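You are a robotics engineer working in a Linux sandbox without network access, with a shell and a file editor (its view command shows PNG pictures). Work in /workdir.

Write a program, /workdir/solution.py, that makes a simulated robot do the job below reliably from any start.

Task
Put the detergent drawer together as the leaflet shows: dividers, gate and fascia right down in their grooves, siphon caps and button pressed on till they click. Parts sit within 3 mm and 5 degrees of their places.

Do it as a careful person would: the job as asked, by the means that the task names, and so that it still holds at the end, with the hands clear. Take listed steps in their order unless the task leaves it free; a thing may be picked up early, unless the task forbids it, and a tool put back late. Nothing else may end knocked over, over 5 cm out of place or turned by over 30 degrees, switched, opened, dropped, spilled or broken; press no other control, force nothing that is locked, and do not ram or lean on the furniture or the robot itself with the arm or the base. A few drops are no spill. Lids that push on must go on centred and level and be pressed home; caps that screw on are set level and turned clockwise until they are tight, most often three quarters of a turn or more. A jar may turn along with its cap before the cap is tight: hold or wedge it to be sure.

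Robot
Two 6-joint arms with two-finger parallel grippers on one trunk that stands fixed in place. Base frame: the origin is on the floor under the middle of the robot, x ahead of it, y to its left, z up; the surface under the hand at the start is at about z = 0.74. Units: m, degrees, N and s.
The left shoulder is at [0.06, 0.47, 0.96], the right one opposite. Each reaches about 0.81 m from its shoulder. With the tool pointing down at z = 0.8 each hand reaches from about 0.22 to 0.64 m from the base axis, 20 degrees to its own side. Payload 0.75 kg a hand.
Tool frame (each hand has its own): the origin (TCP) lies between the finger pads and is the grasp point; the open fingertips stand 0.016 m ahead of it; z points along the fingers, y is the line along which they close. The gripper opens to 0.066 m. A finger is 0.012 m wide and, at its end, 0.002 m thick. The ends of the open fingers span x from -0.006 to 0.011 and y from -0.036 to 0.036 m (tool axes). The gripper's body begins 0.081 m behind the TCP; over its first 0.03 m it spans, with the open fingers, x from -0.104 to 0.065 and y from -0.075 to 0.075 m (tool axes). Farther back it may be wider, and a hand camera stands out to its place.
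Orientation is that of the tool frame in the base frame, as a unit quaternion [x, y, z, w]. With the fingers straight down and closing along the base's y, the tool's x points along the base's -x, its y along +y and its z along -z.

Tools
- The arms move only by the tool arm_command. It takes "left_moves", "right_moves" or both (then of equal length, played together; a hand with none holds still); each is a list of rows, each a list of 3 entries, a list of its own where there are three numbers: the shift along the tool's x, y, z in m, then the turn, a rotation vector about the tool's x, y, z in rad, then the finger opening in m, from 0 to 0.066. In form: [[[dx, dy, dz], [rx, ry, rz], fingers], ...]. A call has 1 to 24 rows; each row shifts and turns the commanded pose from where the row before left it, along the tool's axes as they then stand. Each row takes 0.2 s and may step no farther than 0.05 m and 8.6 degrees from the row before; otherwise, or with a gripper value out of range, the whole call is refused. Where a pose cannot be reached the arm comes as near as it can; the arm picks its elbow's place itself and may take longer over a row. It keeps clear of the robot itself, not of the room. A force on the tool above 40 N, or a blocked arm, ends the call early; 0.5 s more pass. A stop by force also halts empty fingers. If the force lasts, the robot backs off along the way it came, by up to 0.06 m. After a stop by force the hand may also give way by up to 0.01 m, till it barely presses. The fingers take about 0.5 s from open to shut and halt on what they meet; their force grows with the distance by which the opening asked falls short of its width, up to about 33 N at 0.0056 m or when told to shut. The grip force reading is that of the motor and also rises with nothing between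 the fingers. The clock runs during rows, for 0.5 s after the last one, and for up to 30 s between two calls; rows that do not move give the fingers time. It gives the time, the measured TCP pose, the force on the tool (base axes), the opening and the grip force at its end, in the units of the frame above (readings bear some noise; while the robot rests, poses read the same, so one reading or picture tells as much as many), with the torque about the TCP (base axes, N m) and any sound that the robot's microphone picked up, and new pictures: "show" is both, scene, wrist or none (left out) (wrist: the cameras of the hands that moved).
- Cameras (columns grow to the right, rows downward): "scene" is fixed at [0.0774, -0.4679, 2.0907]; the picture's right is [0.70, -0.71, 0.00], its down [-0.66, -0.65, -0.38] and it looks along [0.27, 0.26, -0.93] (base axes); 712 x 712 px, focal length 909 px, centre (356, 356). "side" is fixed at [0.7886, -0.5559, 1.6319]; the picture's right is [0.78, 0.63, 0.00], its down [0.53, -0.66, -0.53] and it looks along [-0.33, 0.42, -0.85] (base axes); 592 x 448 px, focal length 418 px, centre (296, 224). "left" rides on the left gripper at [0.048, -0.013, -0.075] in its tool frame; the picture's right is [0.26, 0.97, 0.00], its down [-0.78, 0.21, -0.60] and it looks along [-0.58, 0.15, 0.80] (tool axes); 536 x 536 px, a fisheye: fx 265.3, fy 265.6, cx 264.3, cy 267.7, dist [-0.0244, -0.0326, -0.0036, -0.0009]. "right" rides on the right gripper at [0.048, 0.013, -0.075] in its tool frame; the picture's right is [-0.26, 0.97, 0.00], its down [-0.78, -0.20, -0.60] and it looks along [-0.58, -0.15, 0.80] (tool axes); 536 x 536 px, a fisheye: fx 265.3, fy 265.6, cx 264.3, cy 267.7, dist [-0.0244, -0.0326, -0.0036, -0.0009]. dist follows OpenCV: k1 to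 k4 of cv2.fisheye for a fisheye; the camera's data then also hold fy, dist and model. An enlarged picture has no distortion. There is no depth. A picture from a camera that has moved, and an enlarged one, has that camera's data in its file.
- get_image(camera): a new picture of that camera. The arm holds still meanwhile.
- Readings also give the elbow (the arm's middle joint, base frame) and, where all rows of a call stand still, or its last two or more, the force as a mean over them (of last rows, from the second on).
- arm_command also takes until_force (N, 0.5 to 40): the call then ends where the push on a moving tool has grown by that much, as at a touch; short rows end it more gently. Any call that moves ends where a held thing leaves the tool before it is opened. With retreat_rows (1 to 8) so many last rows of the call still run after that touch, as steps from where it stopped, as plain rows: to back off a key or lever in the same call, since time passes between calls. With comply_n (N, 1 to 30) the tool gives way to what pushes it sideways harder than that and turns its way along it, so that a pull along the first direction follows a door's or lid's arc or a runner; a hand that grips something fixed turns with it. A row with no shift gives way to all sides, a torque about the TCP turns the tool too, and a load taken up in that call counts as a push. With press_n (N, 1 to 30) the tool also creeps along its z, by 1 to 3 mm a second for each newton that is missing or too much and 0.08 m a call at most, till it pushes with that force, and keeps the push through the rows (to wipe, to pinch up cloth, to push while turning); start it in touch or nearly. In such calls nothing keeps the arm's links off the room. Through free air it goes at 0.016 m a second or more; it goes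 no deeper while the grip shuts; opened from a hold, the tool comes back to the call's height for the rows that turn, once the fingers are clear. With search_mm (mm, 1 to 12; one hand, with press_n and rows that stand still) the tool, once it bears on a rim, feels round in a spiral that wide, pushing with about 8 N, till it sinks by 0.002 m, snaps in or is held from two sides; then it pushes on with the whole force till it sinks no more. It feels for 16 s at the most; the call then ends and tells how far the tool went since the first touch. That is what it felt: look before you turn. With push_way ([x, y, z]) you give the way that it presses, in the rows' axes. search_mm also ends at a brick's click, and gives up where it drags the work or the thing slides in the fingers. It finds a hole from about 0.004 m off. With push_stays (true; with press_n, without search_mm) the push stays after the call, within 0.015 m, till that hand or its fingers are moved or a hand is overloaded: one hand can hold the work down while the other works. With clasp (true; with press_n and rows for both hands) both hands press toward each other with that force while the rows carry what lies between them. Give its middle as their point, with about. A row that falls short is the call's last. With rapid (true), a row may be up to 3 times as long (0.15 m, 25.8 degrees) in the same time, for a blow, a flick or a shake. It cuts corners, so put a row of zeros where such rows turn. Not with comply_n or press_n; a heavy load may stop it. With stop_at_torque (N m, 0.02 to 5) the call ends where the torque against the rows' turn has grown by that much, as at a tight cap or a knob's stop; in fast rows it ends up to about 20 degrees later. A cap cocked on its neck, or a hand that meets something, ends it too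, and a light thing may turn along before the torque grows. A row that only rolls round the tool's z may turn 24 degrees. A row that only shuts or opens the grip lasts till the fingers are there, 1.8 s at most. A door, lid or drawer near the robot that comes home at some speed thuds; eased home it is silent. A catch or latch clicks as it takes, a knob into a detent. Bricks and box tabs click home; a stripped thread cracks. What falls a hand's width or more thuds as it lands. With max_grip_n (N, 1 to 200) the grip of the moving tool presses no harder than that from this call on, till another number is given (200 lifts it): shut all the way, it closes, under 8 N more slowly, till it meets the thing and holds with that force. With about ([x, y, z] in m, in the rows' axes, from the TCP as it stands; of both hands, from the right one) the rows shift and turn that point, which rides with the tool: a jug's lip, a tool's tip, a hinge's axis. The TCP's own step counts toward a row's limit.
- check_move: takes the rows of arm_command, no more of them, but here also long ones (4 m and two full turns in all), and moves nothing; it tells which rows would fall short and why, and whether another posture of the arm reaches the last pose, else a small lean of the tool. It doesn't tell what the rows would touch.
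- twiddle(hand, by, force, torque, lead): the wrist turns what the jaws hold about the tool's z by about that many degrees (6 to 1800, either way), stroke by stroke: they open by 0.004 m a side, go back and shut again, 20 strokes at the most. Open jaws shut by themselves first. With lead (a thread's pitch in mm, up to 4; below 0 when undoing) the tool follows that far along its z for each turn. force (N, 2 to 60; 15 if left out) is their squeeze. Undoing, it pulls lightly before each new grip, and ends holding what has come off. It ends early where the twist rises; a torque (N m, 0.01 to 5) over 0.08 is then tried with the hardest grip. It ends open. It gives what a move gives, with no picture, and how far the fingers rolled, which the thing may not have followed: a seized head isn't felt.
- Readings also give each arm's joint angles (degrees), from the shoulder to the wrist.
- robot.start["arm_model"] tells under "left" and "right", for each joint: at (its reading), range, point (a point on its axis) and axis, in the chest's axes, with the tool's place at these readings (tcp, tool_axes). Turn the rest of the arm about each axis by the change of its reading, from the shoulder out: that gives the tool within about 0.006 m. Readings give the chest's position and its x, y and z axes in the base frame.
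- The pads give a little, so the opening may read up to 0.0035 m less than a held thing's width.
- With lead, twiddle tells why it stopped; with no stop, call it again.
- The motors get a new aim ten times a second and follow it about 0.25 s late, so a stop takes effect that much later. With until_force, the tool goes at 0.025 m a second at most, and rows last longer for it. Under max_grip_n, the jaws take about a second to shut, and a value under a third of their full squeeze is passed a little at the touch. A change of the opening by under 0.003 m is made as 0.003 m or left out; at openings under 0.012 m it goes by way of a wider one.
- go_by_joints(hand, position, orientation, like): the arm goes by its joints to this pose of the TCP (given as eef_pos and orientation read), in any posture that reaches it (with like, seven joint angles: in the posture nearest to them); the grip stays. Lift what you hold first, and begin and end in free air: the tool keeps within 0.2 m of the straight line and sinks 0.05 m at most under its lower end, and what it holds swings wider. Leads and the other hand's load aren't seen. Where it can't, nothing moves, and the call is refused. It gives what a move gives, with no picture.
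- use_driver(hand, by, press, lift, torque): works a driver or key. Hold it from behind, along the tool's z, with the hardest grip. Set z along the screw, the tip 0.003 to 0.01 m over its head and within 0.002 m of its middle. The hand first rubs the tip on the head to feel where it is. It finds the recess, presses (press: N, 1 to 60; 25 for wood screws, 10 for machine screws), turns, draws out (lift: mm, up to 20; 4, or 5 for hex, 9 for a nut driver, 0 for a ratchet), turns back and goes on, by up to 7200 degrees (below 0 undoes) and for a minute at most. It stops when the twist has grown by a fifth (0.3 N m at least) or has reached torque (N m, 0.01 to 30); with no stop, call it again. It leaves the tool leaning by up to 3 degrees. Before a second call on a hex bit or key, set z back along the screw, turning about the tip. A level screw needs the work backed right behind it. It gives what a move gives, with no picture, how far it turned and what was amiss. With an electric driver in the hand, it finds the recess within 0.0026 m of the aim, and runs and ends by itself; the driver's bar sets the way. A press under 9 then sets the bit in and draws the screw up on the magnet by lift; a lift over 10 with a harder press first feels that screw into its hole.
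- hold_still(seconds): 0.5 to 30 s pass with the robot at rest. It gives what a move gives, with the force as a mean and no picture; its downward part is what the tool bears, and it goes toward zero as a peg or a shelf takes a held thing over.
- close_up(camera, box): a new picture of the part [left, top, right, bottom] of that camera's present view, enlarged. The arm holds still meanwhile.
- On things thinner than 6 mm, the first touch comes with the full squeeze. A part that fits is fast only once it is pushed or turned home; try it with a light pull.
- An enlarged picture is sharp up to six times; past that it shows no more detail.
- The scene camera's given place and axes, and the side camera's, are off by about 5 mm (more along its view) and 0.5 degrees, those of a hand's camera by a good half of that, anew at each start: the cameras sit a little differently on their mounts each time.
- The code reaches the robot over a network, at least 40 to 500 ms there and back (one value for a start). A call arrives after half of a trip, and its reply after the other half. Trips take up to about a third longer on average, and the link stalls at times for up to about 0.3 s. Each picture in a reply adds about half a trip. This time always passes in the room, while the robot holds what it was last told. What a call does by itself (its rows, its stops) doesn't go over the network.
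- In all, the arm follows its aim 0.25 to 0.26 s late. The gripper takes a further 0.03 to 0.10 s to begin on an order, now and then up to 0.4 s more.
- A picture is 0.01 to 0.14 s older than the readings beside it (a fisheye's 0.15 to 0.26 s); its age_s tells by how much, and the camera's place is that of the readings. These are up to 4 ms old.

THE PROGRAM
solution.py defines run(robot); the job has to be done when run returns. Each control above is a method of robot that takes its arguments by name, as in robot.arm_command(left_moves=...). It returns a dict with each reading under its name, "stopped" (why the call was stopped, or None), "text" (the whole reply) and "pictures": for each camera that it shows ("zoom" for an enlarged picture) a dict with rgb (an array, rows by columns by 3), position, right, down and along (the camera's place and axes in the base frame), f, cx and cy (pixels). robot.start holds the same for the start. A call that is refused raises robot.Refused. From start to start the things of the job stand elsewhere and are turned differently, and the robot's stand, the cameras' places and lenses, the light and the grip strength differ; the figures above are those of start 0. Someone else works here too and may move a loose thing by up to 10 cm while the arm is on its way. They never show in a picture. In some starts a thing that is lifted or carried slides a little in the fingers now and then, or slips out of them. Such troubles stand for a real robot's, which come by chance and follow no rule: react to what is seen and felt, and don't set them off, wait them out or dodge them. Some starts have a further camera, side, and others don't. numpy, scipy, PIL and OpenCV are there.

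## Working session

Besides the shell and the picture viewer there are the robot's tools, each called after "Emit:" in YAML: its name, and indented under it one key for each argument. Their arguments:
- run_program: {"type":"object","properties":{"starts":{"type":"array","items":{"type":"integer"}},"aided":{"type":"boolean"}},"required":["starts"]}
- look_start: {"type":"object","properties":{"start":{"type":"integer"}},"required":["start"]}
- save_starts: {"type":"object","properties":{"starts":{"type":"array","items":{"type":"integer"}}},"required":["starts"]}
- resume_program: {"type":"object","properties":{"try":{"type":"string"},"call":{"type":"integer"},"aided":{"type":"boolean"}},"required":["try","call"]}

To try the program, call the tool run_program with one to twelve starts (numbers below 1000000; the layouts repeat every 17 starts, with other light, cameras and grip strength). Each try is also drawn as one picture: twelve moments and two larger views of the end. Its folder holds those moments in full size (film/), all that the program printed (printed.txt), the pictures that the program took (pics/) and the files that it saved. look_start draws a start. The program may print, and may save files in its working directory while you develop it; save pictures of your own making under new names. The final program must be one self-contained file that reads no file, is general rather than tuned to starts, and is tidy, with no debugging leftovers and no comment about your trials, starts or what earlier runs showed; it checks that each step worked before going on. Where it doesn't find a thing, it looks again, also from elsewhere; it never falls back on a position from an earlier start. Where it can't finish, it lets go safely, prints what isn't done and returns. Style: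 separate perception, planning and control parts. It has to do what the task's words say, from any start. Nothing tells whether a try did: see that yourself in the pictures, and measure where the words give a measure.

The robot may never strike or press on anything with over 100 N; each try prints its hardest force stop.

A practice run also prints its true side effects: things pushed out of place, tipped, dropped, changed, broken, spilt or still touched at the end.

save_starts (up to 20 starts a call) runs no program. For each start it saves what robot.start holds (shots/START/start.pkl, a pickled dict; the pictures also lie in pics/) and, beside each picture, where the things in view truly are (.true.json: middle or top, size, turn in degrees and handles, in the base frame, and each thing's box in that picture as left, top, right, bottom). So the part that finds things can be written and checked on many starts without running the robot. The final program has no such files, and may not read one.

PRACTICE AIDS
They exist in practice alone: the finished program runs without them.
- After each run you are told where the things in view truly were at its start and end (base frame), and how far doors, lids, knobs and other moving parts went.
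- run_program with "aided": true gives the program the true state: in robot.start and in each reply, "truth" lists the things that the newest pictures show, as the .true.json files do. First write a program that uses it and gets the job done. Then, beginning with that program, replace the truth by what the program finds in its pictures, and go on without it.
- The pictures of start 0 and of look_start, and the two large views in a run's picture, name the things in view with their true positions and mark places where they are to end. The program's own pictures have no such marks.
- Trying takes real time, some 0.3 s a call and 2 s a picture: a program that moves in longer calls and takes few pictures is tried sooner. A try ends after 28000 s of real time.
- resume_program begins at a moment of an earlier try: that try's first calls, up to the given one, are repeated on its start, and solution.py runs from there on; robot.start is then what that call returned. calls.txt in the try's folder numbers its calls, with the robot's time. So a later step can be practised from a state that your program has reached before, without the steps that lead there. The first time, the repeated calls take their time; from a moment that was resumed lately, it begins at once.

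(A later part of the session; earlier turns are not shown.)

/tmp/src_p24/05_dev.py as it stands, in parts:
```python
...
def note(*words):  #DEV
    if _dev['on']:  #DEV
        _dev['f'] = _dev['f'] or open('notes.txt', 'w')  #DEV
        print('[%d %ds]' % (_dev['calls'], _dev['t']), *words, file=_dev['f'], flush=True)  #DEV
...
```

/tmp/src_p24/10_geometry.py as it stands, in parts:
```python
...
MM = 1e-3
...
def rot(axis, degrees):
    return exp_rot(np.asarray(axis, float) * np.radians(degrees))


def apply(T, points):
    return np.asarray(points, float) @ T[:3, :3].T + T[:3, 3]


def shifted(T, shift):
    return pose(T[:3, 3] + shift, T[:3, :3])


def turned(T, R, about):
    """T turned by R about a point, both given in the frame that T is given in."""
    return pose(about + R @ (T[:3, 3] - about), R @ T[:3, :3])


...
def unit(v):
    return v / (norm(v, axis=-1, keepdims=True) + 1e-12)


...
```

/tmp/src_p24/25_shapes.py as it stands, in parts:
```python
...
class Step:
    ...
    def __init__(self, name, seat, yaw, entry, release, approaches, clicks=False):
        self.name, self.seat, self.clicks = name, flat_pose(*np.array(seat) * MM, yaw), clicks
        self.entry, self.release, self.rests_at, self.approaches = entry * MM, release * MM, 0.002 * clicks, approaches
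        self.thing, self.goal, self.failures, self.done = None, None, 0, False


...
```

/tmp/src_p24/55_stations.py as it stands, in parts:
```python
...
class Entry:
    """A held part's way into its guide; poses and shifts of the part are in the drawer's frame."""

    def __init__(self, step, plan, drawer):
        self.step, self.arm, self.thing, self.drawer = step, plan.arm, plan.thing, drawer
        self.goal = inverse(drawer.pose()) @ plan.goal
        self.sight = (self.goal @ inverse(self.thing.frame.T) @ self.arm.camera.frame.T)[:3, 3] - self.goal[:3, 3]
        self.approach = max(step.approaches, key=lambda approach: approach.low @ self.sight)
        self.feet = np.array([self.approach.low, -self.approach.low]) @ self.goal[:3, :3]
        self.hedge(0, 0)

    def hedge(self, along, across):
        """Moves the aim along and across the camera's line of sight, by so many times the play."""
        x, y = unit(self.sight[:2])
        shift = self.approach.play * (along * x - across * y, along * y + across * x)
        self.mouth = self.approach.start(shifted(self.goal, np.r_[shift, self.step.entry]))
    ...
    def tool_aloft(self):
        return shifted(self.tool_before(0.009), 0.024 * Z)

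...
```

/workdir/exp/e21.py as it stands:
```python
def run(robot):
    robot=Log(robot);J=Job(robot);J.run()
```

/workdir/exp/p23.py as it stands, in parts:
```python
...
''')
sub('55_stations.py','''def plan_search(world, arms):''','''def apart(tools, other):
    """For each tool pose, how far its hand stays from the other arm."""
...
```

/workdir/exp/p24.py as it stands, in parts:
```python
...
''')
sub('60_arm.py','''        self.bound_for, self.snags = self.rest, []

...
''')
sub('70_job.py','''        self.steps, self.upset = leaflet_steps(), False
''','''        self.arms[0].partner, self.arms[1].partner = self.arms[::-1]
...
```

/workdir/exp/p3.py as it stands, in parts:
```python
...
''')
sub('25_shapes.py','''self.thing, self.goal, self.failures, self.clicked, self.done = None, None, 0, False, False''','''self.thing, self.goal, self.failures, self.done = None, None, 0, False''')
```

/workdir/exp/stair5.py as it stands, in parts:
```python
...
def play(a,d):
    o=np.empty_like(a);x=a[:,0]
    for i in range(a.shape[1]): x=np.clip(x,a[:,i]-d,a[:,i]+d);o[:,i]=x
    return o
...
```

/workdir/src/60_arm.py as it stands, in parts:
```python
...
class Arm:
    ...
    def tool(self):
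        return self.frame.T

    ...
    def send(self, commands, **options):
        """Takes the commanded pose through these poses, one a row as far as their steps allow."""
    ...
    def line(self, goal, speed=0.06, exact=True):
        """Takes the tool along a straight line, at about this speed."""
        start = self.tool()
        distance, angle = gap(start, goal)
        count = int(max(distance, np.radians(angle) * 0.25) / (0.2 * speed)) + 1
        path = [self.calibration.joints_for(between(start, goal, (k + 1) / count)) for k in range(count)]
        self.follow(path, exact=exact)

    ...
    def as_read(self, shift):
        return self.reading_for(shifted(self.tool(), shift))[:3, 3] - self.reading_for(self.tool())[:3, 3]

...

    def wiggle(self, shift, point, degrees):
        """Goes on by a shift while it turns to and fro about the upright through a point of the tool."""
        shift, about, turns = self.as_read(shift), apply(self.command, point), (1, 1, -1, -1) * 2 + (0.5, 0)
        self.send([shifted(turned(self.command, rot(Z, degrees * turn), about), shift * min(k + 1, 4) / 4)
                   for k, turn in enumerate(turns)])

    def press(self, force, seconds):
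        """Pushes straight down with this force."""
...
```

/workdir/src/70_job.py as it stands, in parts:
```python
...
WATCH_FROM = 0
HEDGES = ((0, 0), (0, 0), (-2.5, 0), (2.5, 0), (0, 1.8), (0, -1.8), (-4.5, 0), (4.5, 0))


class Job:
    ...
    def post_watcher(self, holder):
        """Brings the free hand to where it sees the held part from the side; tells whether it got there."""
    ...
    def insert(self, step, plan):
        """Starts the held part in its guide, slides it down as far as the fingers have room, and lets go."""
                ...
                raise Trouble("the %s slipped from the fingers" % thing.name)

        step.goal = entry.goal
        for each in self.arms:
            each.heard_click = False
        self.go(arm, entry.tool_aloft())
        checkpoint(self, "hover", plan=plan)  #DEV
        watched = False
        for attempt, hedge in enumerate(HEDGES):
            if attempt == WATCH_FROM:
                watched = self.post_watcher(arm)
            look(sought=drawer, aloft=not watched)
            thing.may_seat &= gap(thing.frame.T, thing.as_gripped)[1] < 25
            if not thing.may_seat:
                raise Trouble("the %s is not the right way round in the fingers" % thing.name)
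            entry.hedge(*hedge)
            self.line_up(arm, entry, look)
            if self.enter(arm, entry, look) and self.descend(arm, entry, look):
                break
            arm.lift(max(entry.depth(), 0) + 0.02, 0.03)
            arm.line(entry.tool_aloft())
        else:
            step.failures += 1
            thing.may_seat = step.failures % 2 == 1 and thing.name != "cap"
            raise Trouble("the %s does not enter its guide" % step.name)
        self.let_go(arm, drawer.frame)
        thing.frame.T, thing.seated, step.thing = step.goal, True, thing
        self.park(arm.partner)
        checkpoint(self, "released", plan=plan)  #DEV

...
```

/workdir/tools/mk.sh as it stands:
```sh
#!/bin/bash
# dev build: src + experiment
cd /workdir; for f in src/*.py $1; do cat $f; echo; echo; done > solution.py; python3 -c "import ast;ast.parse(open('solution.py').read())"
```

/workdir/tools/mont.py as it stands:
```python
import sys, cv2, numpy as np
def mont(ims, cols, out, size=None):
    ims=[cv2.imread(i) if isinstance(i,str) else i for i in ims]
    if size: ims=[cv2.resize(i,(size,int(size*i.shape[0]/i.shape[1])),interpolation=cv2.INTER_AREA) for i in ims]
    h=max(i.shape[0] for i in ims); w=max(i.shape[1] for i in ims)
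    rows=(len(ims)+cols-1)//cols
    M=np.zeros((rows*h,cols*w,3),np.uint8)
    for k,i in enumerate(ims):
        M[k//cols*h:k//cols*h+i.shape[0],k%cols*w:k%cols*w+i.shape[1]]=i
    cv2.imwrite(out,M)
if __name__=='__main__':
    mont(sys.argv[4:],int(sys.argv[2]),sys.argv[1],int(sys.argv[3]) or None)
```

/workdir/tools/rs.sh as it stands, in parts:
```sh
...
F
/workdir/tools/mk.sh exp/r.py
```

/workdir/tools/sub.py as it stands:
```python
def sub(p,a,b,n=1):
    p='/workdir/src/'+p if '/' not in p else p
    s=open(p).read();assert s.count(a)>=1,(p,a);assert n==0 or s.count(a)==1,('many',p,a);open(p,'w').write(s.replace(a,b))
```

```bash
cd /workdir && cp -r src /tmp/src_p28 && cat > /tmp/p28.py <<'EOF'
import sys; sys.path.insert(0,'/workdir/tools')
from sub import sub
sub('60_arm.py','''    def wiggle(self, shift, point, degrees):
        """Goes on by a shift while it turns to and fro about the upright through a point of the tool."""
        shift, about, turns = self.as_read(shift), apply(self.command, point), (1, 1, -1, -1) * 2 + (0.5, 0)
        self.send([shifted(turned(self.command, rot(Z, degrees * turn), about), shift * min(k + 1, 4) / 4)
                   for k, turn in enumerate(turns)])

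''','')
sub('25_shapes.py','self.thing, self.goal, self.failures, self.done = None, None, 0, False','self.thing, self.goal, self.tries, self.done = None, None, 0, False')
sub('55_stations.py','''        self.approach = max(step.approaches, key=lambda approach: approach.low @ self.sight)
        self.feet = np.array([self.approach.low, -self.approach.low]) @ self.goal[:3, :3]
        self.hedge(0, 0)

    def hedge(self, along, across):
        """Moves the aim along and across the camera's line of sight, by so many times the play."""
        x, y = unit(self.sight[:2])
''','''        self.vary()

    def vary(self):
        """Chooses the step's next try: each approach in turn, with the aim moved along or across the line of sight."""
        approaches = sorted(self.step.approaches, key=lambda approach: -approach.low @ self.sight)
        tries = list(itertools.product(self.HEDGES, approaches))
        (along, across), self.approach = tries[self.step.tries % len(tries)]
        self.feet = np.array([self.approach.low, -self.approach.low]) @ self.goal[:3, :3]
        x, y = unit(self.sight[:2])
''')
sub('55_stations.py','''poses and shifts of the part are in the drawer's frame."""
''','''poses and shifts of the part are in the drawer's frame."""

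    HEDGES = ((0, 0), (0, 0), (-2.5, 0), (2.5, 0), (0, 1.8), (0, -1.8), (-4.5, 0), (4.5, 0))
''')
sub('70_job.py','''HEDGES = ((0, 0), (0, 0), (-2.5, 0), (2.5, 0), (0, 1.8), (0, -1.8), (-4.5, 0), (4.5, 0))
''','')
sub('70_job.py','''        for attempt, hedge in enumerate(HEDGES):
            if attempt == WATCH_FROM:
                watched = self.post_watcher(arm)
''','''        for attempt in range(8):
            if attempt < 2 and step.tries >= WATCH_FROM and not watched:
                watched = self.post_watcher(arm)
            step.tries += 1
''')
sub('70_job.py','''            entry.hedge(*hedge)
            self.line_up''','''            note("try", step.tries, entry.approach.low / MM, watched)  #DEV
            self.line_up''')
sub('70_job.py','''            arm.line(entry.tool_aloft())
        else:
            step.failures += 1
            thing.may_seat = step.failures % 2 == 1 and thing.name != "cap"
''','''            entry.vary()
            arm.line(entry.tool_aloft(), exact=False)
        else:
            thing.may_seat = not step.clicks
''')
EOF
python3 /tmp/p28.py && grep -n "failures\|hedge\|HEDGES" src/*.py; sed -n '/def insert/,/checkpoint(self, "released"/p' src/70_job.py; cat src/47_world.py
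```

```text
src/55_stations.py:392:    HEDGES = ((0, 0), (0, 0), (-2.5, 0), (2.5, 0), (0, 1.8), (0, -1.8), (-4.5, 0), (4.5, 0))
src/55_stations.py:403:        tries = list(itertools.product(self.HEDGES, approaches))
    def insert(self, step, plan):
        """Starts the held part in its guide, slides it down as far as the fingers have room, and lets go."""
        arm, thing, drawer = plan.arm, plan.thing, self.world.drawer
        entry = Entry(step, plan, drawer)

        def look(**options):
            views = self.see(arm, entry.region(), drawer, detail=entry.detail(), **options)
            if watched and entry.depth() < 0.01:
                self.world.watch(arm.partner, thing, views[-1])
            note("rel", (entry.feet_from(entry.goal) - step.entry * Z).ravel() / MM, round(entry.off_line(), 1))  #DEV
            if not arm.has(arm.held_width):
                raise Trouble("the %s slipped from the fingers" % thing.name)

        step.goal = entry.goal
        for each in self.arms:
            each.heard_click = False
        self.go(arm, entry.tool_aloft())
        checkpoint(self, "hover", plan=plan)  #DEV
        watched = False
        for attempt in range(8):
            if attempt < 2 and step.tries >= WATCH_FROM and not watched:
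                watched = self.post_watcher(arm)
            step.tries += 1
            look(sought=drawer, aloft=not watched)
            thing.may_seat &= gap(thing.frame.T, thing.as_gripped)[1] < 25
            if not thing.may_seat:
                raise Trouble("the %s is not the right way round in the fingers" % thing.name)
            note("try", step.tries, entry.approach.low / MM, watched)  #DEV
            self.line_up(arm, entry, look)
            if self.enter(arm, entry, look) and self.descend(arm, entry, look):
                break
            arm.lift(max(entry.depth(), 0) + 0.02, 0.03)
            entry.vary()
            arm.line(entry.tool_aloft(), exact=False)
        else:
            thing.may_seat = not step.clicks
            raise Trouble("the %s does not enter its guide" % step.name)
        self.let_go(arm, drawer.frame)
        thing.frame.T, thing.seated, step.thing = step.goal, True, thing
        self.park(arm.partner)
        checkpoint(self, "released", plan=plan)  #DEV
# ======================================================================================
# Perception: keeping track of everything
# ======================================================================================

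FIRM_GRIP = (1.0, 0.5, 0.8, 1.2, 2, 1.2)


class Trouble(Exception):
    """A step did not go as planned."""


def cube(middle, half):
    return middle + np.array(box(*[(-half, half)] * 3))


class World:
    """The things on the table, as the fixed cameras and the hands' cameras show them."""

    REGION = np.array(box((0.2, 0.72), (-0.62, 0.48), (TABLE + BOARD,)))

    def __init__(self, robot):
        self.camera = FixedCamera(robot, "scene")
        self.things, self.fixtures, self.edge = [], [], None

    def named(self, name):
        return [thing for thing in self.things if thing.name == name]

    @property
    def drawer(self):
        return self.named("drawer")[0]

    @property
    def boards(self):
        return [thing for thing in self.things if thing.kind.tone == "wood"]

    def loose(self, name=None):
        """The parts, or those of one name, that are not yet in their seats."""
        return [thing for thing in self.things if not thing.seated and thing.name not in FURNITURE and name in (None, thing.name)]

    def obstacles(self, but=()):
        return [thing for thing in self.things if not thing.held and thing not in but] + self.fixtures

    def survey(self, parts, zoom=3):
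        """Finds the furniture and these loose parts from above, with the arms out of the way."""
        view = self.camera.view(self.REGION, zoom)
        if self.edge is None:
            self._place_camera(view)
        chart = Chart(view)
        found = self._find_drawer(view, chart)
        find_all(FURNITURE[1:3], view, chart, found)
        found += [board for board in self.boards if board.name not in [thing.name for thing in found]]
        self.edge = chart.edge if self.edge is None else self.edge
        cloth = chart.cloth()
        if cloth:
            chart.strike_out(cloth)
        found += [thing for thing in self.things if thing.held]
        self._find_loose(view, chart, found, list(FURNITURE[3:]) + parts)
        if not self.fixtures:
            self.fixtures = [self._side_wall()] + [cloth] * bool(cloth)
        note("survey", [(t.name, round(t.score, 2)) for t in found])  #DEV

    def _place_camera(self, view):
        """Corrects the fixed camera's pose by the drawer and the boards, which stand flat on the table."""
        chart = Chart(view)
        found = self._find_drawer(view, chart)
        find_all(FURNITURE[1:3], view, chart, found)
        for thing in found:
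            thing.loosen(15, 0.02, 0.02, 3)
        fit([view], found, [view.frame] + [thing.frame for thing in found], reach=0.004)

    def _find_drawer(self, view, chart):
        """The drawer, and what is in it."""
        if not self.named("drawer"):
            found = []
            find_all(["drawer"], view, chart, found)
            if not found:
                raise Trouble("the drawer is not to be seen")
            return found
        drawer, parts = self.drawer, self.with_parts(self.drawer)[1:]
        white = chart.maps["white"]
        chart.maps["white"] = np.maximum(white, chart.maps["blue"] * any(part.name == "cover" for part in parts))
        guesses = [shifted(T, Z * (TABLE - T[2, 3])) for T in chart.guesses(drawer.kind, [], 3)]
        guesses += [T @ pose(rotation=rot(Z, 180)) for T in guesses]
        chart.maps["white"] = white
        drawer.score = best_fit(view, drawer, [drawer.pose()] + guesses, [], 0.012, parts)
        if drawer.score < 0.25:
            raise Trouble("the drawer is not to be seen")
        chart.strike_out(drawer, tones=("white", "grey"))
        for part in parts:
            chart.strike_out(part, 3)
        return [drawer] + parts

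    def search_from(self, arm, parts):
        """Looks for those of these parts that are missing with a hand's camera."""
        region = apply(arm.camera.frame.world(), box((-0.3, 0.3), (-0.3, 0.3), (0.3,)))
        view = self.look(arm, region)[0]
        chart = Chart(view)
        for thing in self.things:
            if thing.kind.tone != "wood":
                chart.strike_out(thing)
        self._find_loose(view, chart, self.things, parts)

    def _find_loose(self, view, chart, known, names):
        """Makes the known things, and those of these names that the view shows beside them, all there is."""
        missing = [name for name in KINDS for _ in range(names.count(name) - [t.name for t in known].count(name))]
        find_all(missing, view, chart, known)
        self.things = known
        for thing in known:
            if thing.frame.parent is None:
                thing.square_up()
                if thing.name == "cap" and thing.lies():
                    thing.loosen(1, 1, 0.5, 1)
                    tell_ends(view, thing, fit([view], [thing], [thing.frame], known, 0.001))

    def _side_wall(self):
        """The table ends at a wall on the right: the hands stay near the things on that side."""
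        y = min(thing.corners()[:, 1].min() for thing in self.things) / MM - 140
        return Body(solids("other", box((-100, 1000), (y - 200, y), (0, 2000))), Frame(np.eye(4)))

    def look(self, arm, points, detail=None, sought=None, checked=None, doubted=False, aloft=False):
        """Fits the tool and the things in view to the hand's pictures of some points, and of a detail.

        A thing that is sought may have been moved, and if doubted may lie another way round;
        one that is checked may stand off its seat. Aloft, what the hand holds touches nothing else.
        """
        views = [arm.view(region) for region in (points, detail) if region is not None]
        view, tool, doubt = views[0], arm.frame, arm.loosen()
        seen = self._shown_by(view)
        standing = [thing for thing in seen if not thing.held]
        movable = [thing for thing in seen if thing in (arm.holds, checked) or not (thing.seated or thing.held)]
        for thing in self.things:
            thing.score = 0.0
        if not standing:
            return views
        distance = min(norm(thing.middle() - view.frame.world()[:3, 3]) for thing in standing)
        shift, turn = np.sqrt(np.diag(doubt).reshape(2, 3).max(1))
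        reach = 3 * np.hypot(shift, turn * distance)
        if reach > 0.006:
            search(view, standing, [tool], seen, reach, np.degrees(2.5 * turn))
        if sought in standing:
            sought.loosen(15, 0.05, 0.1, 8) if sought.name in FURNITURE else sought.loosen(15, 3, 1, 8)
            search(view, [t for t in self.with_parts(sought) if t in seen], [sought.frame], seen, 0.02, 12)
            if doubted and sought.name not in FURNITURE:
                sought.square_up()
                best_fit(view, sought, [sought.pose()] + rivals(sought, self.boards), seen, 0.003)
        for thing in standing:
            if thing.name == "drawer" or thing.name == "long divider" and thing is sought:
                self._try_lengthwise(view, thing, seen)
        if checked in seen:
            self._try_heights(view, checked, seen)
        if sought and arm.holds in seen:
            self._find_in_hand(views[-1], arm.holds, seen)
            if aloft:
                self._find_slide(views[-1], arm.holds, seen)
        for thing in movable:
            self._loosen(thing, tool, thing is sought or thing is checked)
        outcome = fit(views, seen, [tool] + [thing.frame for thing in movable], (), 0.003, 0.0008)
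        for thing in seen:
            thing.score = outcome.score(thing)
        if max(thing.score for thing in standing) > 0.3:
            arm.calibration.learn(tool.T, outcome.covariance[:6, :6])
        show(views, outcome, arm, seen)  #DEV
        for thing in seen:
            if thing.name == "cap" and not thing.seated and (aloft or not thing.held):
                tell_ends(views[-1], thing, outcome)
        return views

    def _shown_by(self, view):
        return [thing for thing in self.things if thing.name != "leaflet"
                and view.contains(view.project(apply(thing.pose(), thing.kind.skin)), -20).sum() > 4]

    def watch(self, watcher, thing, view):
        """Finds how a part lies between the pads, from its own hand's view and one from the side."""
        side, pads = watcher.view(cube(thing.middle(), max(0.04, 0.8 * thing.kind.radius))), thing.frame.parent.T @ pose(PADS)
        seen, T, tried = self._shown_by(side), thing.frame.T, []
        watcher.frame.expect((3, 3, 3, 1, 1, 1))
        backdrop = fit([side], self.with_parts(self.drawer), [watcher.frame], seen, 0.006, 0.0008)
        stride = min(np.degrees(0.005 / thing.kind.radius), 12)
        for turn, across, along in box((0, -1, 1, -2, 2), (0, -5, 5), (0, -5, 5)):
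            thing.frame.T = turned(shifted(T, np.array([across, 0, along]) * MM), rot(Y, turn * stride), PADS)
            thing.loosen_about(pads, (3, 0.4, 3, 1, 6, 1))
            merit = fit([side, view], [thing], [thing.frame], self.things, 0.003, 0.0015).merit(thing)
            tried.append((merit - 4 * any((turn, across, along)), thing.frame.T))
        thing.frame.T = max(tried, key=lambda rival: rival[0])[1]
        thing.loosen_about(pads, FIRM_GRIP)
        outcome = fit([side, view], [thing], [thing.frame], self.things, 0.0015, 0.0008)
        outcome.groups += backdrop.groups  #DEV
        show([side, view], outcome, watcher, seen)  #DEV
        note("watched", difference(pose(PADS), thing.frame.T @ inverse(T) @ pose(PADS)) / MM_DEG, np.sort([m for m, _ in tried])[::-1][:45:4].round())  #DEV

    def with_parts(self, thing):
        return [other for other in self.things if thing.frame in other.frame.chain()]

    def _try_lengthwise(self, view, thing, others):
        """A long thing's long edges fit wherever it is along its length: tries it at several places.

        The long divider, which only its ribs tell from its reverse, is also tried end for end.
        """
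        bodies = [part for part in self.with_parts(thing) if part in others]
        T, tried = thing.frame.T, []
        span, turns, tilt = (15, (0,), 0.05) if thing.name == "drawer" else (30, (0, 180), 0.5)
        for turn, shift in itertools.product(turns, range(-span, span + 1, 3)):
            thing.frame.T = T @ pose(shift * MM * X, rot(Z, turn))
            thing.loosen(2, tilt, 0.1, 0.5)
            outcome = fit([view], bodies, [thing.frame], others, 0.002, 0.002)
            merit = sum(map(outcome.merit, bodies))
            if len(turns) > 1:
                merit += outcome.merit(thing, lambda edges: np.abs(edges.along[:, 0]) < 0.5)
            tried.append((merit - 0.1 * abs(shift), thing.frame.T) if shift or turn else (merit + 2, T))
        thing.frame.T = max(tried, key=lambda rival: rival[0])[1]
        if (np.array(gap(T, thing.frame.T)) > (0.001, 90)).any(): note("lengthwise", thing.name, (difference(T, thing.frame.T) / MM_DEG)[[0, 5]], np.array([m for m, _ in tried]).round())  #DEV

    def _try_heights(self, view, thing, others):
        """A part may have stuck on its way down."""
        T, tried = thing.frame.T, []
        for height in (0, 5, 10, 16, 22, 30):
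            thing.frame.T = shifted(T, height * MM * Z)
            self._loosen(thing, None, True)
            outcome = fit([view], [thing], [thing.frame], others, 0.002, 0.002)
            tried.append((outcome.merit(thing) - 3 - 0.1 * height, thing.frame.T) if height else (outcome.merit(thing), T))
        thing.frame.T = max(tried, key=lambda rival: rival[0])[1]
        if thing.frame.T is not T: note("heights", np.array([m for m, _ in tried]))  #DEV

    @staticmethod
    def _find_in_hand(view, thing, others):
        """A held thing may have slid or turned between the pads."""
        T, pads = thing.frame.T, thing.frame.parent.T @ pose(PADS)
        thing.loosen_about(pads, FIRM_GRIP)
        outcome = fit([view], [thing], [thing.frame], others, 0.002, 0.001)
        best = (outcome.merit(thing) + 2 + 0.05 * outcome.amount(thing), T)
        thing.frame.T = thing.as_gripped
        thing.loosen_about(pads, FIRM_GRIP)
        merit = fit([view], [thing], [thing.frame], others, 0.002, 0.001).merit(thing)
        best = max(best, (merit, thing.frame.T), key=lambda rival: rival[0])
        thing.frame.T = T
        thing.loosen_about(pads, (3, 0.5, 2, 1.5, 6, 1.5))
        for angle, across, along in itertools.product((0, -4, 4, -9, 9), (0, -4, 4), (0, 4)):
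            thing.frame.T = turned(shifted(T, np.array([across, 0, along]) * MM), rot(Y, angle), PADS)
            merit = fit([view], [thing], [thing.frame], others, 0.002, 0.001).merit(thing)
            slid = norm(apply(thing.frame.T @ inverse(T), PADS) - PADS) / MM
            best = max(best, (merit - 0.25 * slid ** 2, thing.frame.T), key=lambda rival: rival[0])
        thing.frame.T = best[1]
        note("  in hand", difference(T @ inverse(T) @ pose(PADS), best[1] @ inverse(T) @ pose(PADS)) / MM_DEG)  #DEV

    @staticmethod
    def _find_slide(view, thing, others):
        """A plate that has slid down looks like one that is off centre; but the pads keep it centred."""
        T, tool = thing.frame.T, thing.frame.parent.T
        square, down, tried = thing.between_pads(T), unit(-tool[2, :3] * (1, 0, 1)), []
        for slide in (0, 4):
            thing.frame.T = shifted(square, slide * MM * down)
            thing.loosen_about(tool @ pose(PADS, np.c_[np.cross(Y, down), Y, down]), (1, 0.15, 4, 0.7, 2, 0.7))
            tried.append((fit([view], [thing], [thing.frame], others, 0.002, 0.0008).merit(thing) - slide / 4, thing.frame.T))
        slid = max(tried, key=lambda rival: rival[0])[1]
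        thing.frame.T = slid if norm(apply(slid @ inverse(square), PADS) - PADS) > 0.002 else T
        if thing.frame.T is not T: note("slid in hand", (apply(slid @ inverse(square), PADS) - PADS) / MM)  #DEV

    @staticmethod
    def _loosen(thing, tool, unsure):
        if thing.held:
            thing.loosen_about(tool.T @ pose(PADS), FIRM_GRIP)
        elif thing.kind.tone == "wood":
            thing.loosen(0.5, 0.05, 0.1, 0.2)
        elif thing.name == "drawer":
            thing.loosen(5 if unsure else 2, 0.05, 0.1, 3 if unsure else 1)
        elif thing.seated:
            thing.loosen(*((2, 1, 4, 2) if thing.name == "cover" else (0.35, 1, 5, 0.7)))
        else:
            thing.loosen(5 if unsure else 1.5, 2, 0.7, 4 if unsure else 2)
```

```bash
cd /workdir && tools/mk.sh exp/e21.py && grep -n "WATCH_FROM" solution.py && df -h /workdir | tail -1 && ls runs | wc -l && du -sh runs
```

```text
2707:WATCH_FROM = 0
2916:            if attempt < 2 and step.tries >= WATCH_FROM and not watched:
/dev/vda        252G  8.1G   74G  10% /
37
5.9G	runs
```

Emit:
run_program:
  starts: [118,108,103,109,117,106,113,114]

```text
start 118: the program ran to its end; ended at 1389 s after 580 calls; force stops 0; side effects: none; picture: runs/045_start118/film.png
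truly, at the start (base frame, m): detergent drawer middle [0.448, -0.152, 0.764], turned 139.0 degrees; long divider middle [0.52, -0.438, 0.771], turned -90.0 degrees; short divider middle [0.504, 0.108, 0.771], turned -94.0 degrees; short divider middle [0.499, 0.044, 0.771], turned -94.0 degrees; liquid gate middle [0.392, 0.084, 0.776], turned -94.0 degrees; softener cover middle [0.44, -0.438, 0.759], turned -90.0 degrees; drawer fascia middle [0.457, 0.213, 0.784], turned 96.0 degrees; siphon cap middle [0.303, -0.318, 0.748], turned -167.0 degrees; siphon cap middle [0.335, -0.431, 0.757], turned 164.0 degrees; release button middle [0.339, -0.551, 0.757], turned 83.0 degrees; divider board middle [0.455, 0.117, 0.75], turned -94.0 degrees; yellow t-shirt middle [0.675, 0.364, 0.775], its own corners (two of the hem, then the upper outer ends) [[0.68, 0.444, 0.742], [0.698, 0.368, 0.741], [0.577, 0.347, 0.741], [0.748, 0.424, 0.743]], the middle of its top edge [0.622, 0.272, 0.742], 17% lying open; siphon board middle [0.435, -0.438, 0.751], turned -90.0 degrees
truly, at the end (base frame, m): detergent drawer middle [0.37, -0.134, 0.764], turned -90.0 degrees; long divider middle [0.37, -0.133, 0.766], turned -90.0 degrees; short divider middle [0.398, -0.098, 0.766], turned 89.0 degrees; short divider middle [0.397, -0.172, 0.766], turned 89.0 degrees; liquid gate middle [0.341, -0.123, 0.771], turned 90.0 degrees; softener cover middle [0.398, -0.171, 0.792], turned 89.0 degrees; drawer fascia middle [0.47, 0.144, 0.769], turned -145.0 degrees; siphon cap middle [0.398, -0.135, 0.766], turned 177.0 degrees; siphon cap middle [0.397, -0.209, 0.766], turned -66.0 degrees; release button middle [0.341, -0.232, 0.785], turned -91.0 degrees
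the left arm was stopped: stopped in row 20 (left hand): the held thing left the tool; the commanded pose is now the measured one
there is no way to get the fascia to its place
there is no way to get the fascia to its place
there is no way to get the fascia to its place
there is no way to get the fascia to its place
there is no way to get the fascia to its place
Not done: fascia

start 108: the program ran to its end; ended at 1266 s after 566 calls; force stops 0; side effects: none; picture: runs/045_start108/film.png
truly, at the start (base frame, m): detergent drawer middle [0.455, -0.014, 0.764], turned -157.0 degrees; long divider middle [0.521, -0.377, 0.771], turned 84.0 degrees; short divider middle [0.533, 0.214, 0.771], turned -90.0 degrees; short divider middle [0.533, 0.149, 0.771], turned -90.0 degrees; liquid gate middle [0.423, 0.181, 0.776], turned -90.0 degrees; softener cover middle [0.472, -0.316, 0.759], turned -100.0 degrees; drawer fascia middle [0.508, 0.247, 0.784], turned 95.0 degrees; siphon cap middle [0.376, -0.264, 0.757], turned -16.0 degrees; siphon cap middle [0.4, -0.333, 0.757], turned -97.0 degrees; release button middle [0.382, -0.404, 0.757], turned -134.0 degrees; divider board middle [0.483, 0.219, 0.75], turned -90.0 degrees; siphon board middle [0.467, -0.315, 0.751], turned -100.0 degrees
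truly, at the end (base frame, m): detergent drawer middle [0.425, -0.043, 0.764], turned -98.0 degrees; long divider middle [0.425, -0.043, 0.766], turned -98.0 degrees; short divider middle [0.448, -0.085, 0.766], turned -98.0 degrees; short divider middle [0.458, -0.011, 0.766], turned -97.0 degrees; liquid gate middle [0.398, -0.03, 0.771], turned 82.0 degrees; softener cover middle [0.448, -0.084, 0.792], turned -98.0 degrees; drawer fascia middle [0.44, 0.074, 0.775], turned -98.0 degrees; siphon cap middle [0.453, -0.048, 0.766], turned -54.0 degrees; siphon cap middle [0.443, -0.121, 0.766], turned -3.0 degrees; release button middle [0.384, -0.138, 0.785], turned -98.0 degrees
The drawer is put together.

start 103: the program ran to its end; ended at 1577 s after 640 calls; force stops 0; side effects: none; picture: runs/045_start103/film.png
truly, at the start (base frame, m): detergent drawer middle [0.469, -0.045, 0.764], turned 58.0 degrees; long divider middle [0.574, -0.352, 0.771], turned -99.0 degrees; short divider middle [0.55, 0.217, 0.771], turned -88.0 degrees; short divider middle [0.553, 0.152, 0.771], turned -88.0 degrees; liquid gate middle [0.442, 0.18, 0.776], turned -88.0 degrees; softener cover middle [0.495, -0.339, 0.759], turned -99.0 degrees; drawer fascia middle [0.498, 0.283, 0.784], turned -88.0 degrees; siphon cap middle [0.372, -0.262, 0.754], turned 176.0 degrees; siphon cap middle [0.386, -0.297, 0.757], turned 26.0 degrees; release button middle [0.355, -0.371, 0.754], turned -66.0 degrees; divider board middle [0.5, 0.22, 0.75], turned -88.0 degrees
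truly, at the end (base frame, m): detergent drawer middle [0.405, -0.037, 0.764], turned -93.0 degrees; long divider middle [0.405, -0.037, 0.766], turned -93.0 degrees; short divider middle [0.432, -0.076, 0.766], turned -93.0 degrees; short divider middle [0.436, -0.002, 0.766], turned 87.0 degrees; liquid gate middle [0.378, -0.025, 0.771], turned 87.0 degrees; softener cover middle [0.431, -0.076, 0.792], turned -93.0 degrees; drawer fascia middle [0.513, 0.333, 0.76], turned 92.0 degrees; siphon cap middle [0.429, -0.113, 0.766], turned 25.0 degrees; siphon cap middle [0.433, -0.039, 0.766], turned -6.0 degrees; release button middle [0.372, -0.134, 0.785], turned -92.0 degrees
the left arm was stopped: stopped in row 10 (left hand): the held thing left the tool; the commanded pose is now the measured one
the fingers do not get to the fascia
the fingers do not get to the fascia
there is no way to get the fascia to its place
there is no way to get the fascia to its place
there is no way to get the fascia to its place
Not done: fascia

start 109: the program ran to its end; ended at 1185 s after 550 calls; force stops 0; side effects: none; picture: runs/045_start109/film.png
truly, at the start (base frame, m): detergent drawer middle [0.451, -0.022, 0.764], turned 8.0 degrees; long divider middle [0.583, -0.301, 0.771], turned -86.0 degrees; short divider middle [0.516, 0.27, 0.771], turned -78.0 degrees; short divider middle [0.529, 0.206, 0.771], turned -78.0 degrees; liquid gate middle [0.415, 0.215, 0.776], turned -78.0 degrees; softener cover middle [0.513, -0.195, 0.759], turned 88.0 degrees; drawer fascia middle [0.453, 0.326, 0.784], turned -78.0 degrees; siphon cap middle [0.366, -0.212, 0.755], turned -173.0 degrees; siphon cap middle [0.403, -0.278, 0.757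], turned 19.0 degrees; release button middle [0.407, -0.35, 0.757], turned 91.0 degrees; divider board middle [0.466, 0.264, 0.75], turned -78.0 degrees; siphon board middle [0.498, -0.307, 0.751], turned -86.0 degrees
truly, at the end (base frame, m): detergent drawer middle [0.459, -0.014, 0.764], turned -63.0 degrees; long divider middle [0.459, -0.013, 0.766], turned -63.0 degrees; short divider middle [0.501, -0.034, 0.766], turned 117.0 degrees; short divider middle [0.467, 0.032, 0.766], turned 117.0 degrees; liquid gate middle [0.429, -0.018, 0.771], turned -62.0 degrees; softener cover middle [0.502, -0.034, 0.792], turned -63.0 degrees; drawer fascia middle [0.405, 0.091, 0.775], turned -63.0 degrees; siphon cap middle [0.518, -0.067, 0.766], turned 40.0 degrees; siphon cap middle [0.484, -0.002, 0.766], turned 72.0 degrees; release button middle [0.479, -0.114, 0.785], turned -63.0 degrees
The drawer is put together.

start 117: the program ran to its end; ended at 1392 s after 608 calls; force stops 0; side effects: none; picture: runs/045_start117/film.png
truly, at the start (base frame, m): detergent drawer middle [0.479, -0.132, 0.764], turned 39.0 degrees; long divider middle [0.552, -0.422, 0.771], turned -91.0 degrees; short divider middle [0.53, 0.155, 0.771], turned -93.0 degrees; short divider middle [0.527, 0.09, 0.771], turned -93.0 degrees; liquid gate middle [0.419, 0.127, 0.776], turned -93.0 degrees; softener cover middle [0.476, -0.445, 0.759], turned 91.0 degrees; drawer fascia middle [0.466, 0.273, 0.784], turned 68.0 degrees; siphon cap middle [0.36, -0.309, 0.757], turned 107.0 degrees; siphon cap middle [0.357, -0.404, 0.757], turned 38.0 degrees; release button middle [0.354, -0.494, 0.757], turned 47.0 degrees; divider board middle [0.481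, 0.162, 0.75], turned -93.0 degrees; siphon board middle [0.45, -0.401, 0.751], turned -87.0 degrees
truly, at the end (base frame, m): detergent drawer middle [0.482, -0.112, 0.764], turned -11.0 degrees; long divider middle [0.482, -0.112, 0.766], turned -11.0 degrees; short divider middle [0.452, -0.077, 0.766], turned 169.0 degrees; short divider middle [0.524, -0.091, 0.766], turned 169.0 degrees; liquid gate middle [0.466, -0.138, 0.771], turned 169.0 degrees; softener cover middle [0.525, -0.092, 0.792], turned 169.0 degrees; drawer fascia middle [0.366, -0.09, 0.775], turned -11.0 degrees; siphon cap middle [0.561, -0.099, 0.766], turned 6.0 degrees; siphon cap middle [0.488, -0.085, 0.766], turned -104.0 degrees; release button middle [0.573, -0.158, 0.785], turned -11.0 degrees
the fascia is not where it was
The drawer is put together.

start 106: the program ran to its end; ended at 1186 s after 534 calls; force stops 0; side effects: none; picture: runs/045_start106/film.png
truly, at the start (base frame, m): detergent drawer middle [0.476, -0.039, 0.764], turned -138.0 degrees; long divider middle [0.491, -0.379, 0.771], turned -85.0 degrees; short divider middle [0.48, 0.217, 0.771], turned -92.0 degrees; short divider middle [0.478, 0.152, 0.771], turned -92.0 degrees; liquid gate middle [0.369, 0.187, 0.776], turned -92.0 degrees; softener cover middle [0.415, -0.382, 0.759], turned -102.0 degrees; drawer fascia middle [0.454, 0.334, 0.784], turned 98.0 degrees; siphon cap middle [0.357, -0.227, 0.757], turned -162.0 degrees; siphon cap middle [0.313, -0.299, 0.757], turned -99.0 degrees; release button middle [0.329, -0.45, 0.757], turned 147.0 degrees; divider board middle [0.43, 0.223, 0.75], turned -92.0 degrees; siphon board middle [0.418, -0.33,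 0.751], turned -86.0 degrees
truly, at the end (base frame, m): detergent drawer middle [0.399, -0.035, 0.764], turned -97.0 degrees; long divider middle [0.399, -0.036, 0.766], turned -97.0 degrees; short divider middle [0.422, -0.077, 0.766], turned 83.0 degrees; short divider middle [0.431, -0.003, 0.766], turned -97.0 degrees; liquid gate middle [0.372, -0.022, 0.771], turned 83.0 degrees; softener cover middle [0.422, -0.077, 0.792], turned 83.0 degrees; drawer fascia middle [0.413, 0.082, 0.775], turned -97.0 degrees; siphon cap middle [0.418, -0.113, 0.766], turned -21.0 degrees; siphon cap middle [0.427, -0.04, 0.766], turned -10.0 degrees; release button middle [0.36, -0.13, 0.785], turned -97.0 degrees
The drawer is put together.

start 113: the program ran to its end; ended at 1166 s after 521 calls; force stops 0; side effects: none; picture: runs/045_start113/film.png
truly, at the start (base frame, m): detergent drawer middle [0.471, -0.011, 0.764], turned 179.0 degrees; long divider middle [0.592, -0.314, 0.771], turned -90.0 degrees; short divider middle [0.519, 0.193, 0.771], turned -99.0 degrees; short divider middle [0.509, 0.129, 0.771], turned -99.0 degrees; liquid gate middle [0.405, 0.179, 0.776], turned -99.0 degrees; softener cover middle [0.523, -0.445, 0.759], turned 89.0 degrees; drawer fascia middle [0.481, 0.268, 0.784], turned -99.0 degrees; siphon cap middle [0.423, -0.225, 0.757], turned -19.0 degrees; siphon cap middle [0.368, -0.289, 0.757], turned -37.0 degrees; release button middle [0.369, -0.415, 0.757], turned -147.0 degrees; siphon board middle [0.485, -0.338, 0.751], turned -90.0 degrees; divider board middle [0.471, 0.206, 0.75], turned -99.0 degrees
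truly, at the end (base frame, m): detergent drawer middle [0.445, -0.065, 0.764], turned -71.0 degrees; long divider middle [0.445, -0.065, 0.766], turned -71.0 degrees; short divider middle [0.484, -0.092, 0.766], turned 109.0 degrees; short divider middle [0.461, -0.022, 0.766], turned 109.0 degrees; liquid gate middle [0.415, -0.065, 0.771], turned -72.0 degrees; softener cover middle [0.484, -0.092, 0.792], turned -71.0 degrees; drawer fascia middle [0.408, 0.047, 0.775], turned -71.0 degrees; siphon cap middle [0.495, -0.127, 0.766], turned 36.0 degrees; siphon cap middle [0.472, -0.057, 0.766], turned 63.0 degrees; release button middle [0.45, -0.168, 0.785], turned -72.0 degrees
The drawer is put together.

start 114: the program ran to its end; ended at 1420 s after 672 calls; force stops 0; side effects: none; picture: runs/045_start114/film.png
truly, at the start (base frame, m): detergent drawer middle [0.432, -0.045, 0.764], turned -161.0 degrees; long divider middle [0.51, -0.375, 0.771], turned -97.0 degrees; short divider middle [0.455, 0.22, 0.771], turned -96.0 degrees; short divider middle [0.447, 0.155, 0.771], turned -96.0 degrees; liquid gate middle [0.342, 0.199, 0.776], turned -96.0 degrees; softener cover middle [0.431, -0.366, 0.759], turned -97.0 degrees; drawer fascia middle [0.412, 0.292, 0.784], turned -96.0 degrees; siphon cap middle [0.393, -0.259, 0.757], turned -11.0 degrees; siphon cap middle [0.311, -0.288, 0.756], turned 157.0 degrees; release button middle [0.346, -0.475, 0.757], turned -44.0 degrees; divider board middle [0.405, 0.23, 0.75], turned -96.0 degrees; siphon board middle [0.426, -0.365, 0.751], turned -97.0 degrees; drawer leaflet middle [0.716, -0.056, 0.873], turned -84.0 degrees
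truly, at the end (base frame, m): detergent drawer middle [0.409, -0.046, 0.764], turned -93.0 degrees; long divider middle [0.409, -0.046, 0.766], turned -93.0 degrees; short divider middle [0.436, -0.085, 0.766], turned 88.0 degrees; short divider middle [0.439, -0.011, 0.766], turned 88.0 degrees; liquid gate middle [0.381, -0.035, 0.771], turned -93.0 degrees; softener cover middle [0.436, -0.086, 0.792], turned 88.0 degrees; drawer fascia middle [0.414, 0.072, 0.775], turned -93.0 degrees; siphon cap middle [0.437, -0.048, 0.766], turned -17.0 degrees; siphon cap middle [0.434, -0.122, 0.766], turned 149.0 degrees; release button middle [0.377, -0.144, 0.785], turned -93.0 degrees
the short divider is not where it was
the short divider is not where it was
The drawer is put together.
```

```bash
cd /workdir && cat tools/seg.sh tools/n.sh; tools/seg.sh 045_start118 "done button" "TROUBLE there is no" | cut -c1-230 | head -60; echo ======; tools/seg.sh 045_start103 "done button" "TROUBLE there is no" | cut -c1-230 | head -90
```

```text
#!/bin/bash
# seg.sh RUN from-pattern to-pattern
sed -n "/$2/,/$3/p" /workdir/runs/$1/notes.txt | grep -v "  aim \|find \|survey\|in hand \[0. 0" | sed -E 's/np.float64//g; s/ +/ /g; s/look ([0-9]+) \[[^]]*\]/look \1/' | cut -c1-${W:-150}
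#!/bin/bash
# n.sh RUN FROM TO : condensed notes
awk -v a=${2:-0} -v b=${3:-99999} '{c=substr($1,2)+0; if($1 ~ /^\[[0-9]/){k=(c>=a&&c<=b)} if(k)print}' /workdir/runs/$1/notes.txt | grep -v "${X:-  aim\|find\| look \|in hand\|checkpoint [^t]\|mount\|cap end\|survey}" | sed 's/np.float64//g; s/  */ /g; s/\([0-9]\.[0-9][0-9][0-9]\)[0-9]*/\1/g' | cut -c1-${W:-170}
[485 1177s] checkpoint done button
[485 1177s] next fascia -2.7 -2.7 best -1.4
[489 1196s] look 165 drawe:0.63 divid:0.83 cover:0.66 gate:0.34 butto:0.55 long :0.52 fasci:0.80 short:0.13
[489 1196s] take fascia left -2.19 lean 29.0 [-6. -2.08 71.19] 0.012 0.013000000000000001
[492 1203s] look 166 drawe:0.59 divid:0.81 long :0.57 fasci:0.62
[494 1207s] look 167 drawe:0.63 divid:0.82 fasci:0.61
[496 1212s] gripped [-1.04 0.77 -0.57] 0.011
[499 1214s] look 168 drawe:0.65 divid:0.88 cover:0.59 long :0.53 fasci:0.39 short:0.08
[500 1224s] STOPPED left stopped in row 20 (left hand): the held thing left the tool; the commanded pose is now the measured one [ 3. -4.3 1.2] []
[500 1224s] TROUBLE the left arm was stopped: stopped in row 20 (left hand): the held thing left the tool; the commanded pose is now the measured one
[500 1224s] checkpoint trouble
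[516 1253s] heights [ -8.36 -7.02 -7.31 -8.59 -11.26 -18.07]
[516 1253s] look 169 drawe:0.74 cover:0.66 gate:0.63 long :0.40 divid:0.77 fasci:0.60 fasci:0.20
[516 1253s] off seat fascia 0.2 [ 0.24 0.05 10.69] 11.50221244513979
[516 1253s] next fascia None -inf best -inf
[516 1253s] TROUBLE there is no way to get the fascia to its place
======
[463 1107s] checkpoint done button
[463 1107s] next fascia -11.0 -10.8 best -1.6
[463 1107s] station [ 0.4 -0.04] -93 -2.1 -2.1
[466 1118s] look 164 drawe:0.65 divid:0.76 cover:0.71 gate:0.41 butto:0.39 fasci:0.56 long :0.10
[466 1118s] slide to [ 0.4 -0.04] -92.61210113917379 10
[466 1118s] take drawer left -2.23 lean 0.0 [ 11.2 -56.5 46. ] 0.003 0.013000000000000001
[469 1124s] look 165 drawe:0.64 divid:0.76 cover:0.78 gate:0.23 long :0.07
[471 1128s] look 166 drawe:0.63 divid:0.77 cover:0.78 gate:0.05 long :0.12
[473 1133s] gripped [ 0.34 -0.18 -0.38] 0.0024
[479 1146s] look 167 drawe:0.62 divid:0.66 cover:0.71 gate:0.48 butto:0.34 long :0.19
[479 1146s] slid to [ 0.4 -0.04] -93.19358336075119
[479 1146s] next fascia -2.1 -2.1 best -1.6
[482 1157s] look 168 divid:0.71 fasci:0.63
[482 1157s] take fascia left -2.12 lean 9.0 [-6. 3.95 70.56] 0.012 0.013000000000000001
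[485 1163s] look 169 divid:0.81 fasci:0.51
[487 1166s] look 170 divid:0.84 fasci:0.46
[489 1170s] gripped [-0.27 -0.25 -0.3 ] 0.0112
[490 1173s] STOPPED left stopped in row 10 (left hand): the held thing left the tool; the commanded pose is now the measured one [-5.2 2.2 -0.4] []
[490 1173s] TROUBLE the left arm was stopped: stopped in row 10 (left hand): the held thing left the tool; the commanded pose is now the measured one
[490 1173s] checkpoint trouble
[503 1183s] next fascia None -inf best -inf
[507 1217s] look 171 divid:0.83 fasci:0.72
[507 1217s] take fascia left -4.59 lean 26.0 [-21.83 -58.5 27.8 ] 0.033 0.013000000000000001
[510 1223s] look 172 divid:0.71 fasci:0.69
[512 1226s] look 173 divid:0.68 fasci:0.64
[514 1231s] TROUBLE the fingers do not get to the fascia
[514 1231s] checkpoint trouble
[531 1244s] next fascia None -inf best -inf
[535 1281s] look 174 divid:0.79 fasci:0.72
[535 1281s] take fascia left -6.09 lean 26.0 [-21.83 -58.5 27.8 ] 0.033 0.013000000000000001
[538 1286s] look 175 divid:0.64 fasci:0.70
[540 1289s] look 176 divid:0.62 fasci:0.66
[542 1294s] TROUBLE the fingers do not get to the fascia
[542 1294s] checkpoint trouble
[559 1307s] next fascia None -inf best -inf
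[562 1339s] look 177 drawe:0.58 divid:0.79 fasci:0.77
[562 1339s] next fascia None -inf best -inf
[565 1355s] look 178 drawe:0.46 cover:0.48 divid:0.84 sipho:0.68 fasci:0.54
[565 1355s] take fascia left -5.33 lean 44.0 [-20.93 -58.5 29.95] 0.033 0.013000000000000001
[570 1373s] look 179 divid:0.72 fasci:0.59
[570 1373s] lies otherwise ((0.11764305549748391), (179.8111894150227))
[571 1376s] next fascia None -inf best -inf
[571 1376s] TROUBLE there is no way to get the fascia to its place
```

```bash
cd /workdir && cat tools/v.sh; ls runs/045_start103 | head -5; ls runs/045_start103/pics | tail -22; sed -n '487,493p' runs/045_start103/calls.txt | cut -c1-250; rm -f view/a.png; tools/v.sh 045_start103 3 520 169 170 171 172 173 177
```

```text
#!/bin/bash
# v.sh RUN COLS SIZE n1 n2d ...
cd /workdir; r=$1; c=$2; s=$3; shift 3; rm -f view/a.png; f=""
for n in "$@"; do k=${n%d}; d=""; [ $k != $n ] && d=d; f="$f $(printf runs/$r/look%03d$d.jpg $k)"; done
python3 tools/mont.py view/a.png $c $s $f
calls.txt
film
film.png
log.pkl
look001.jpg
684_zoom.json
684_zoom.png
685_zoom.json
685_zoom.png
686_scene.json
686_scene.png
687_zoom.json
687_zoom.png
688_zoom.json
688_zoom.png
689_zoom.json
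689_zoom.png
690_zoom.json
690_zoom.png
691_zoom.json
691_zoom.png
692_zoom.json
692_zoom.png
693_zoom.json
693_zoom.png
694_zoom.json
694_zoom.png
487 1166.7 s close_up
488 1169.0 s arm_command
489 1170.4 s arm_command
490 1173.5 s arm_command
491 1174.5 s go_by_joints
492 1175.9 s arm_command
493 1178.0 s arm_command
```

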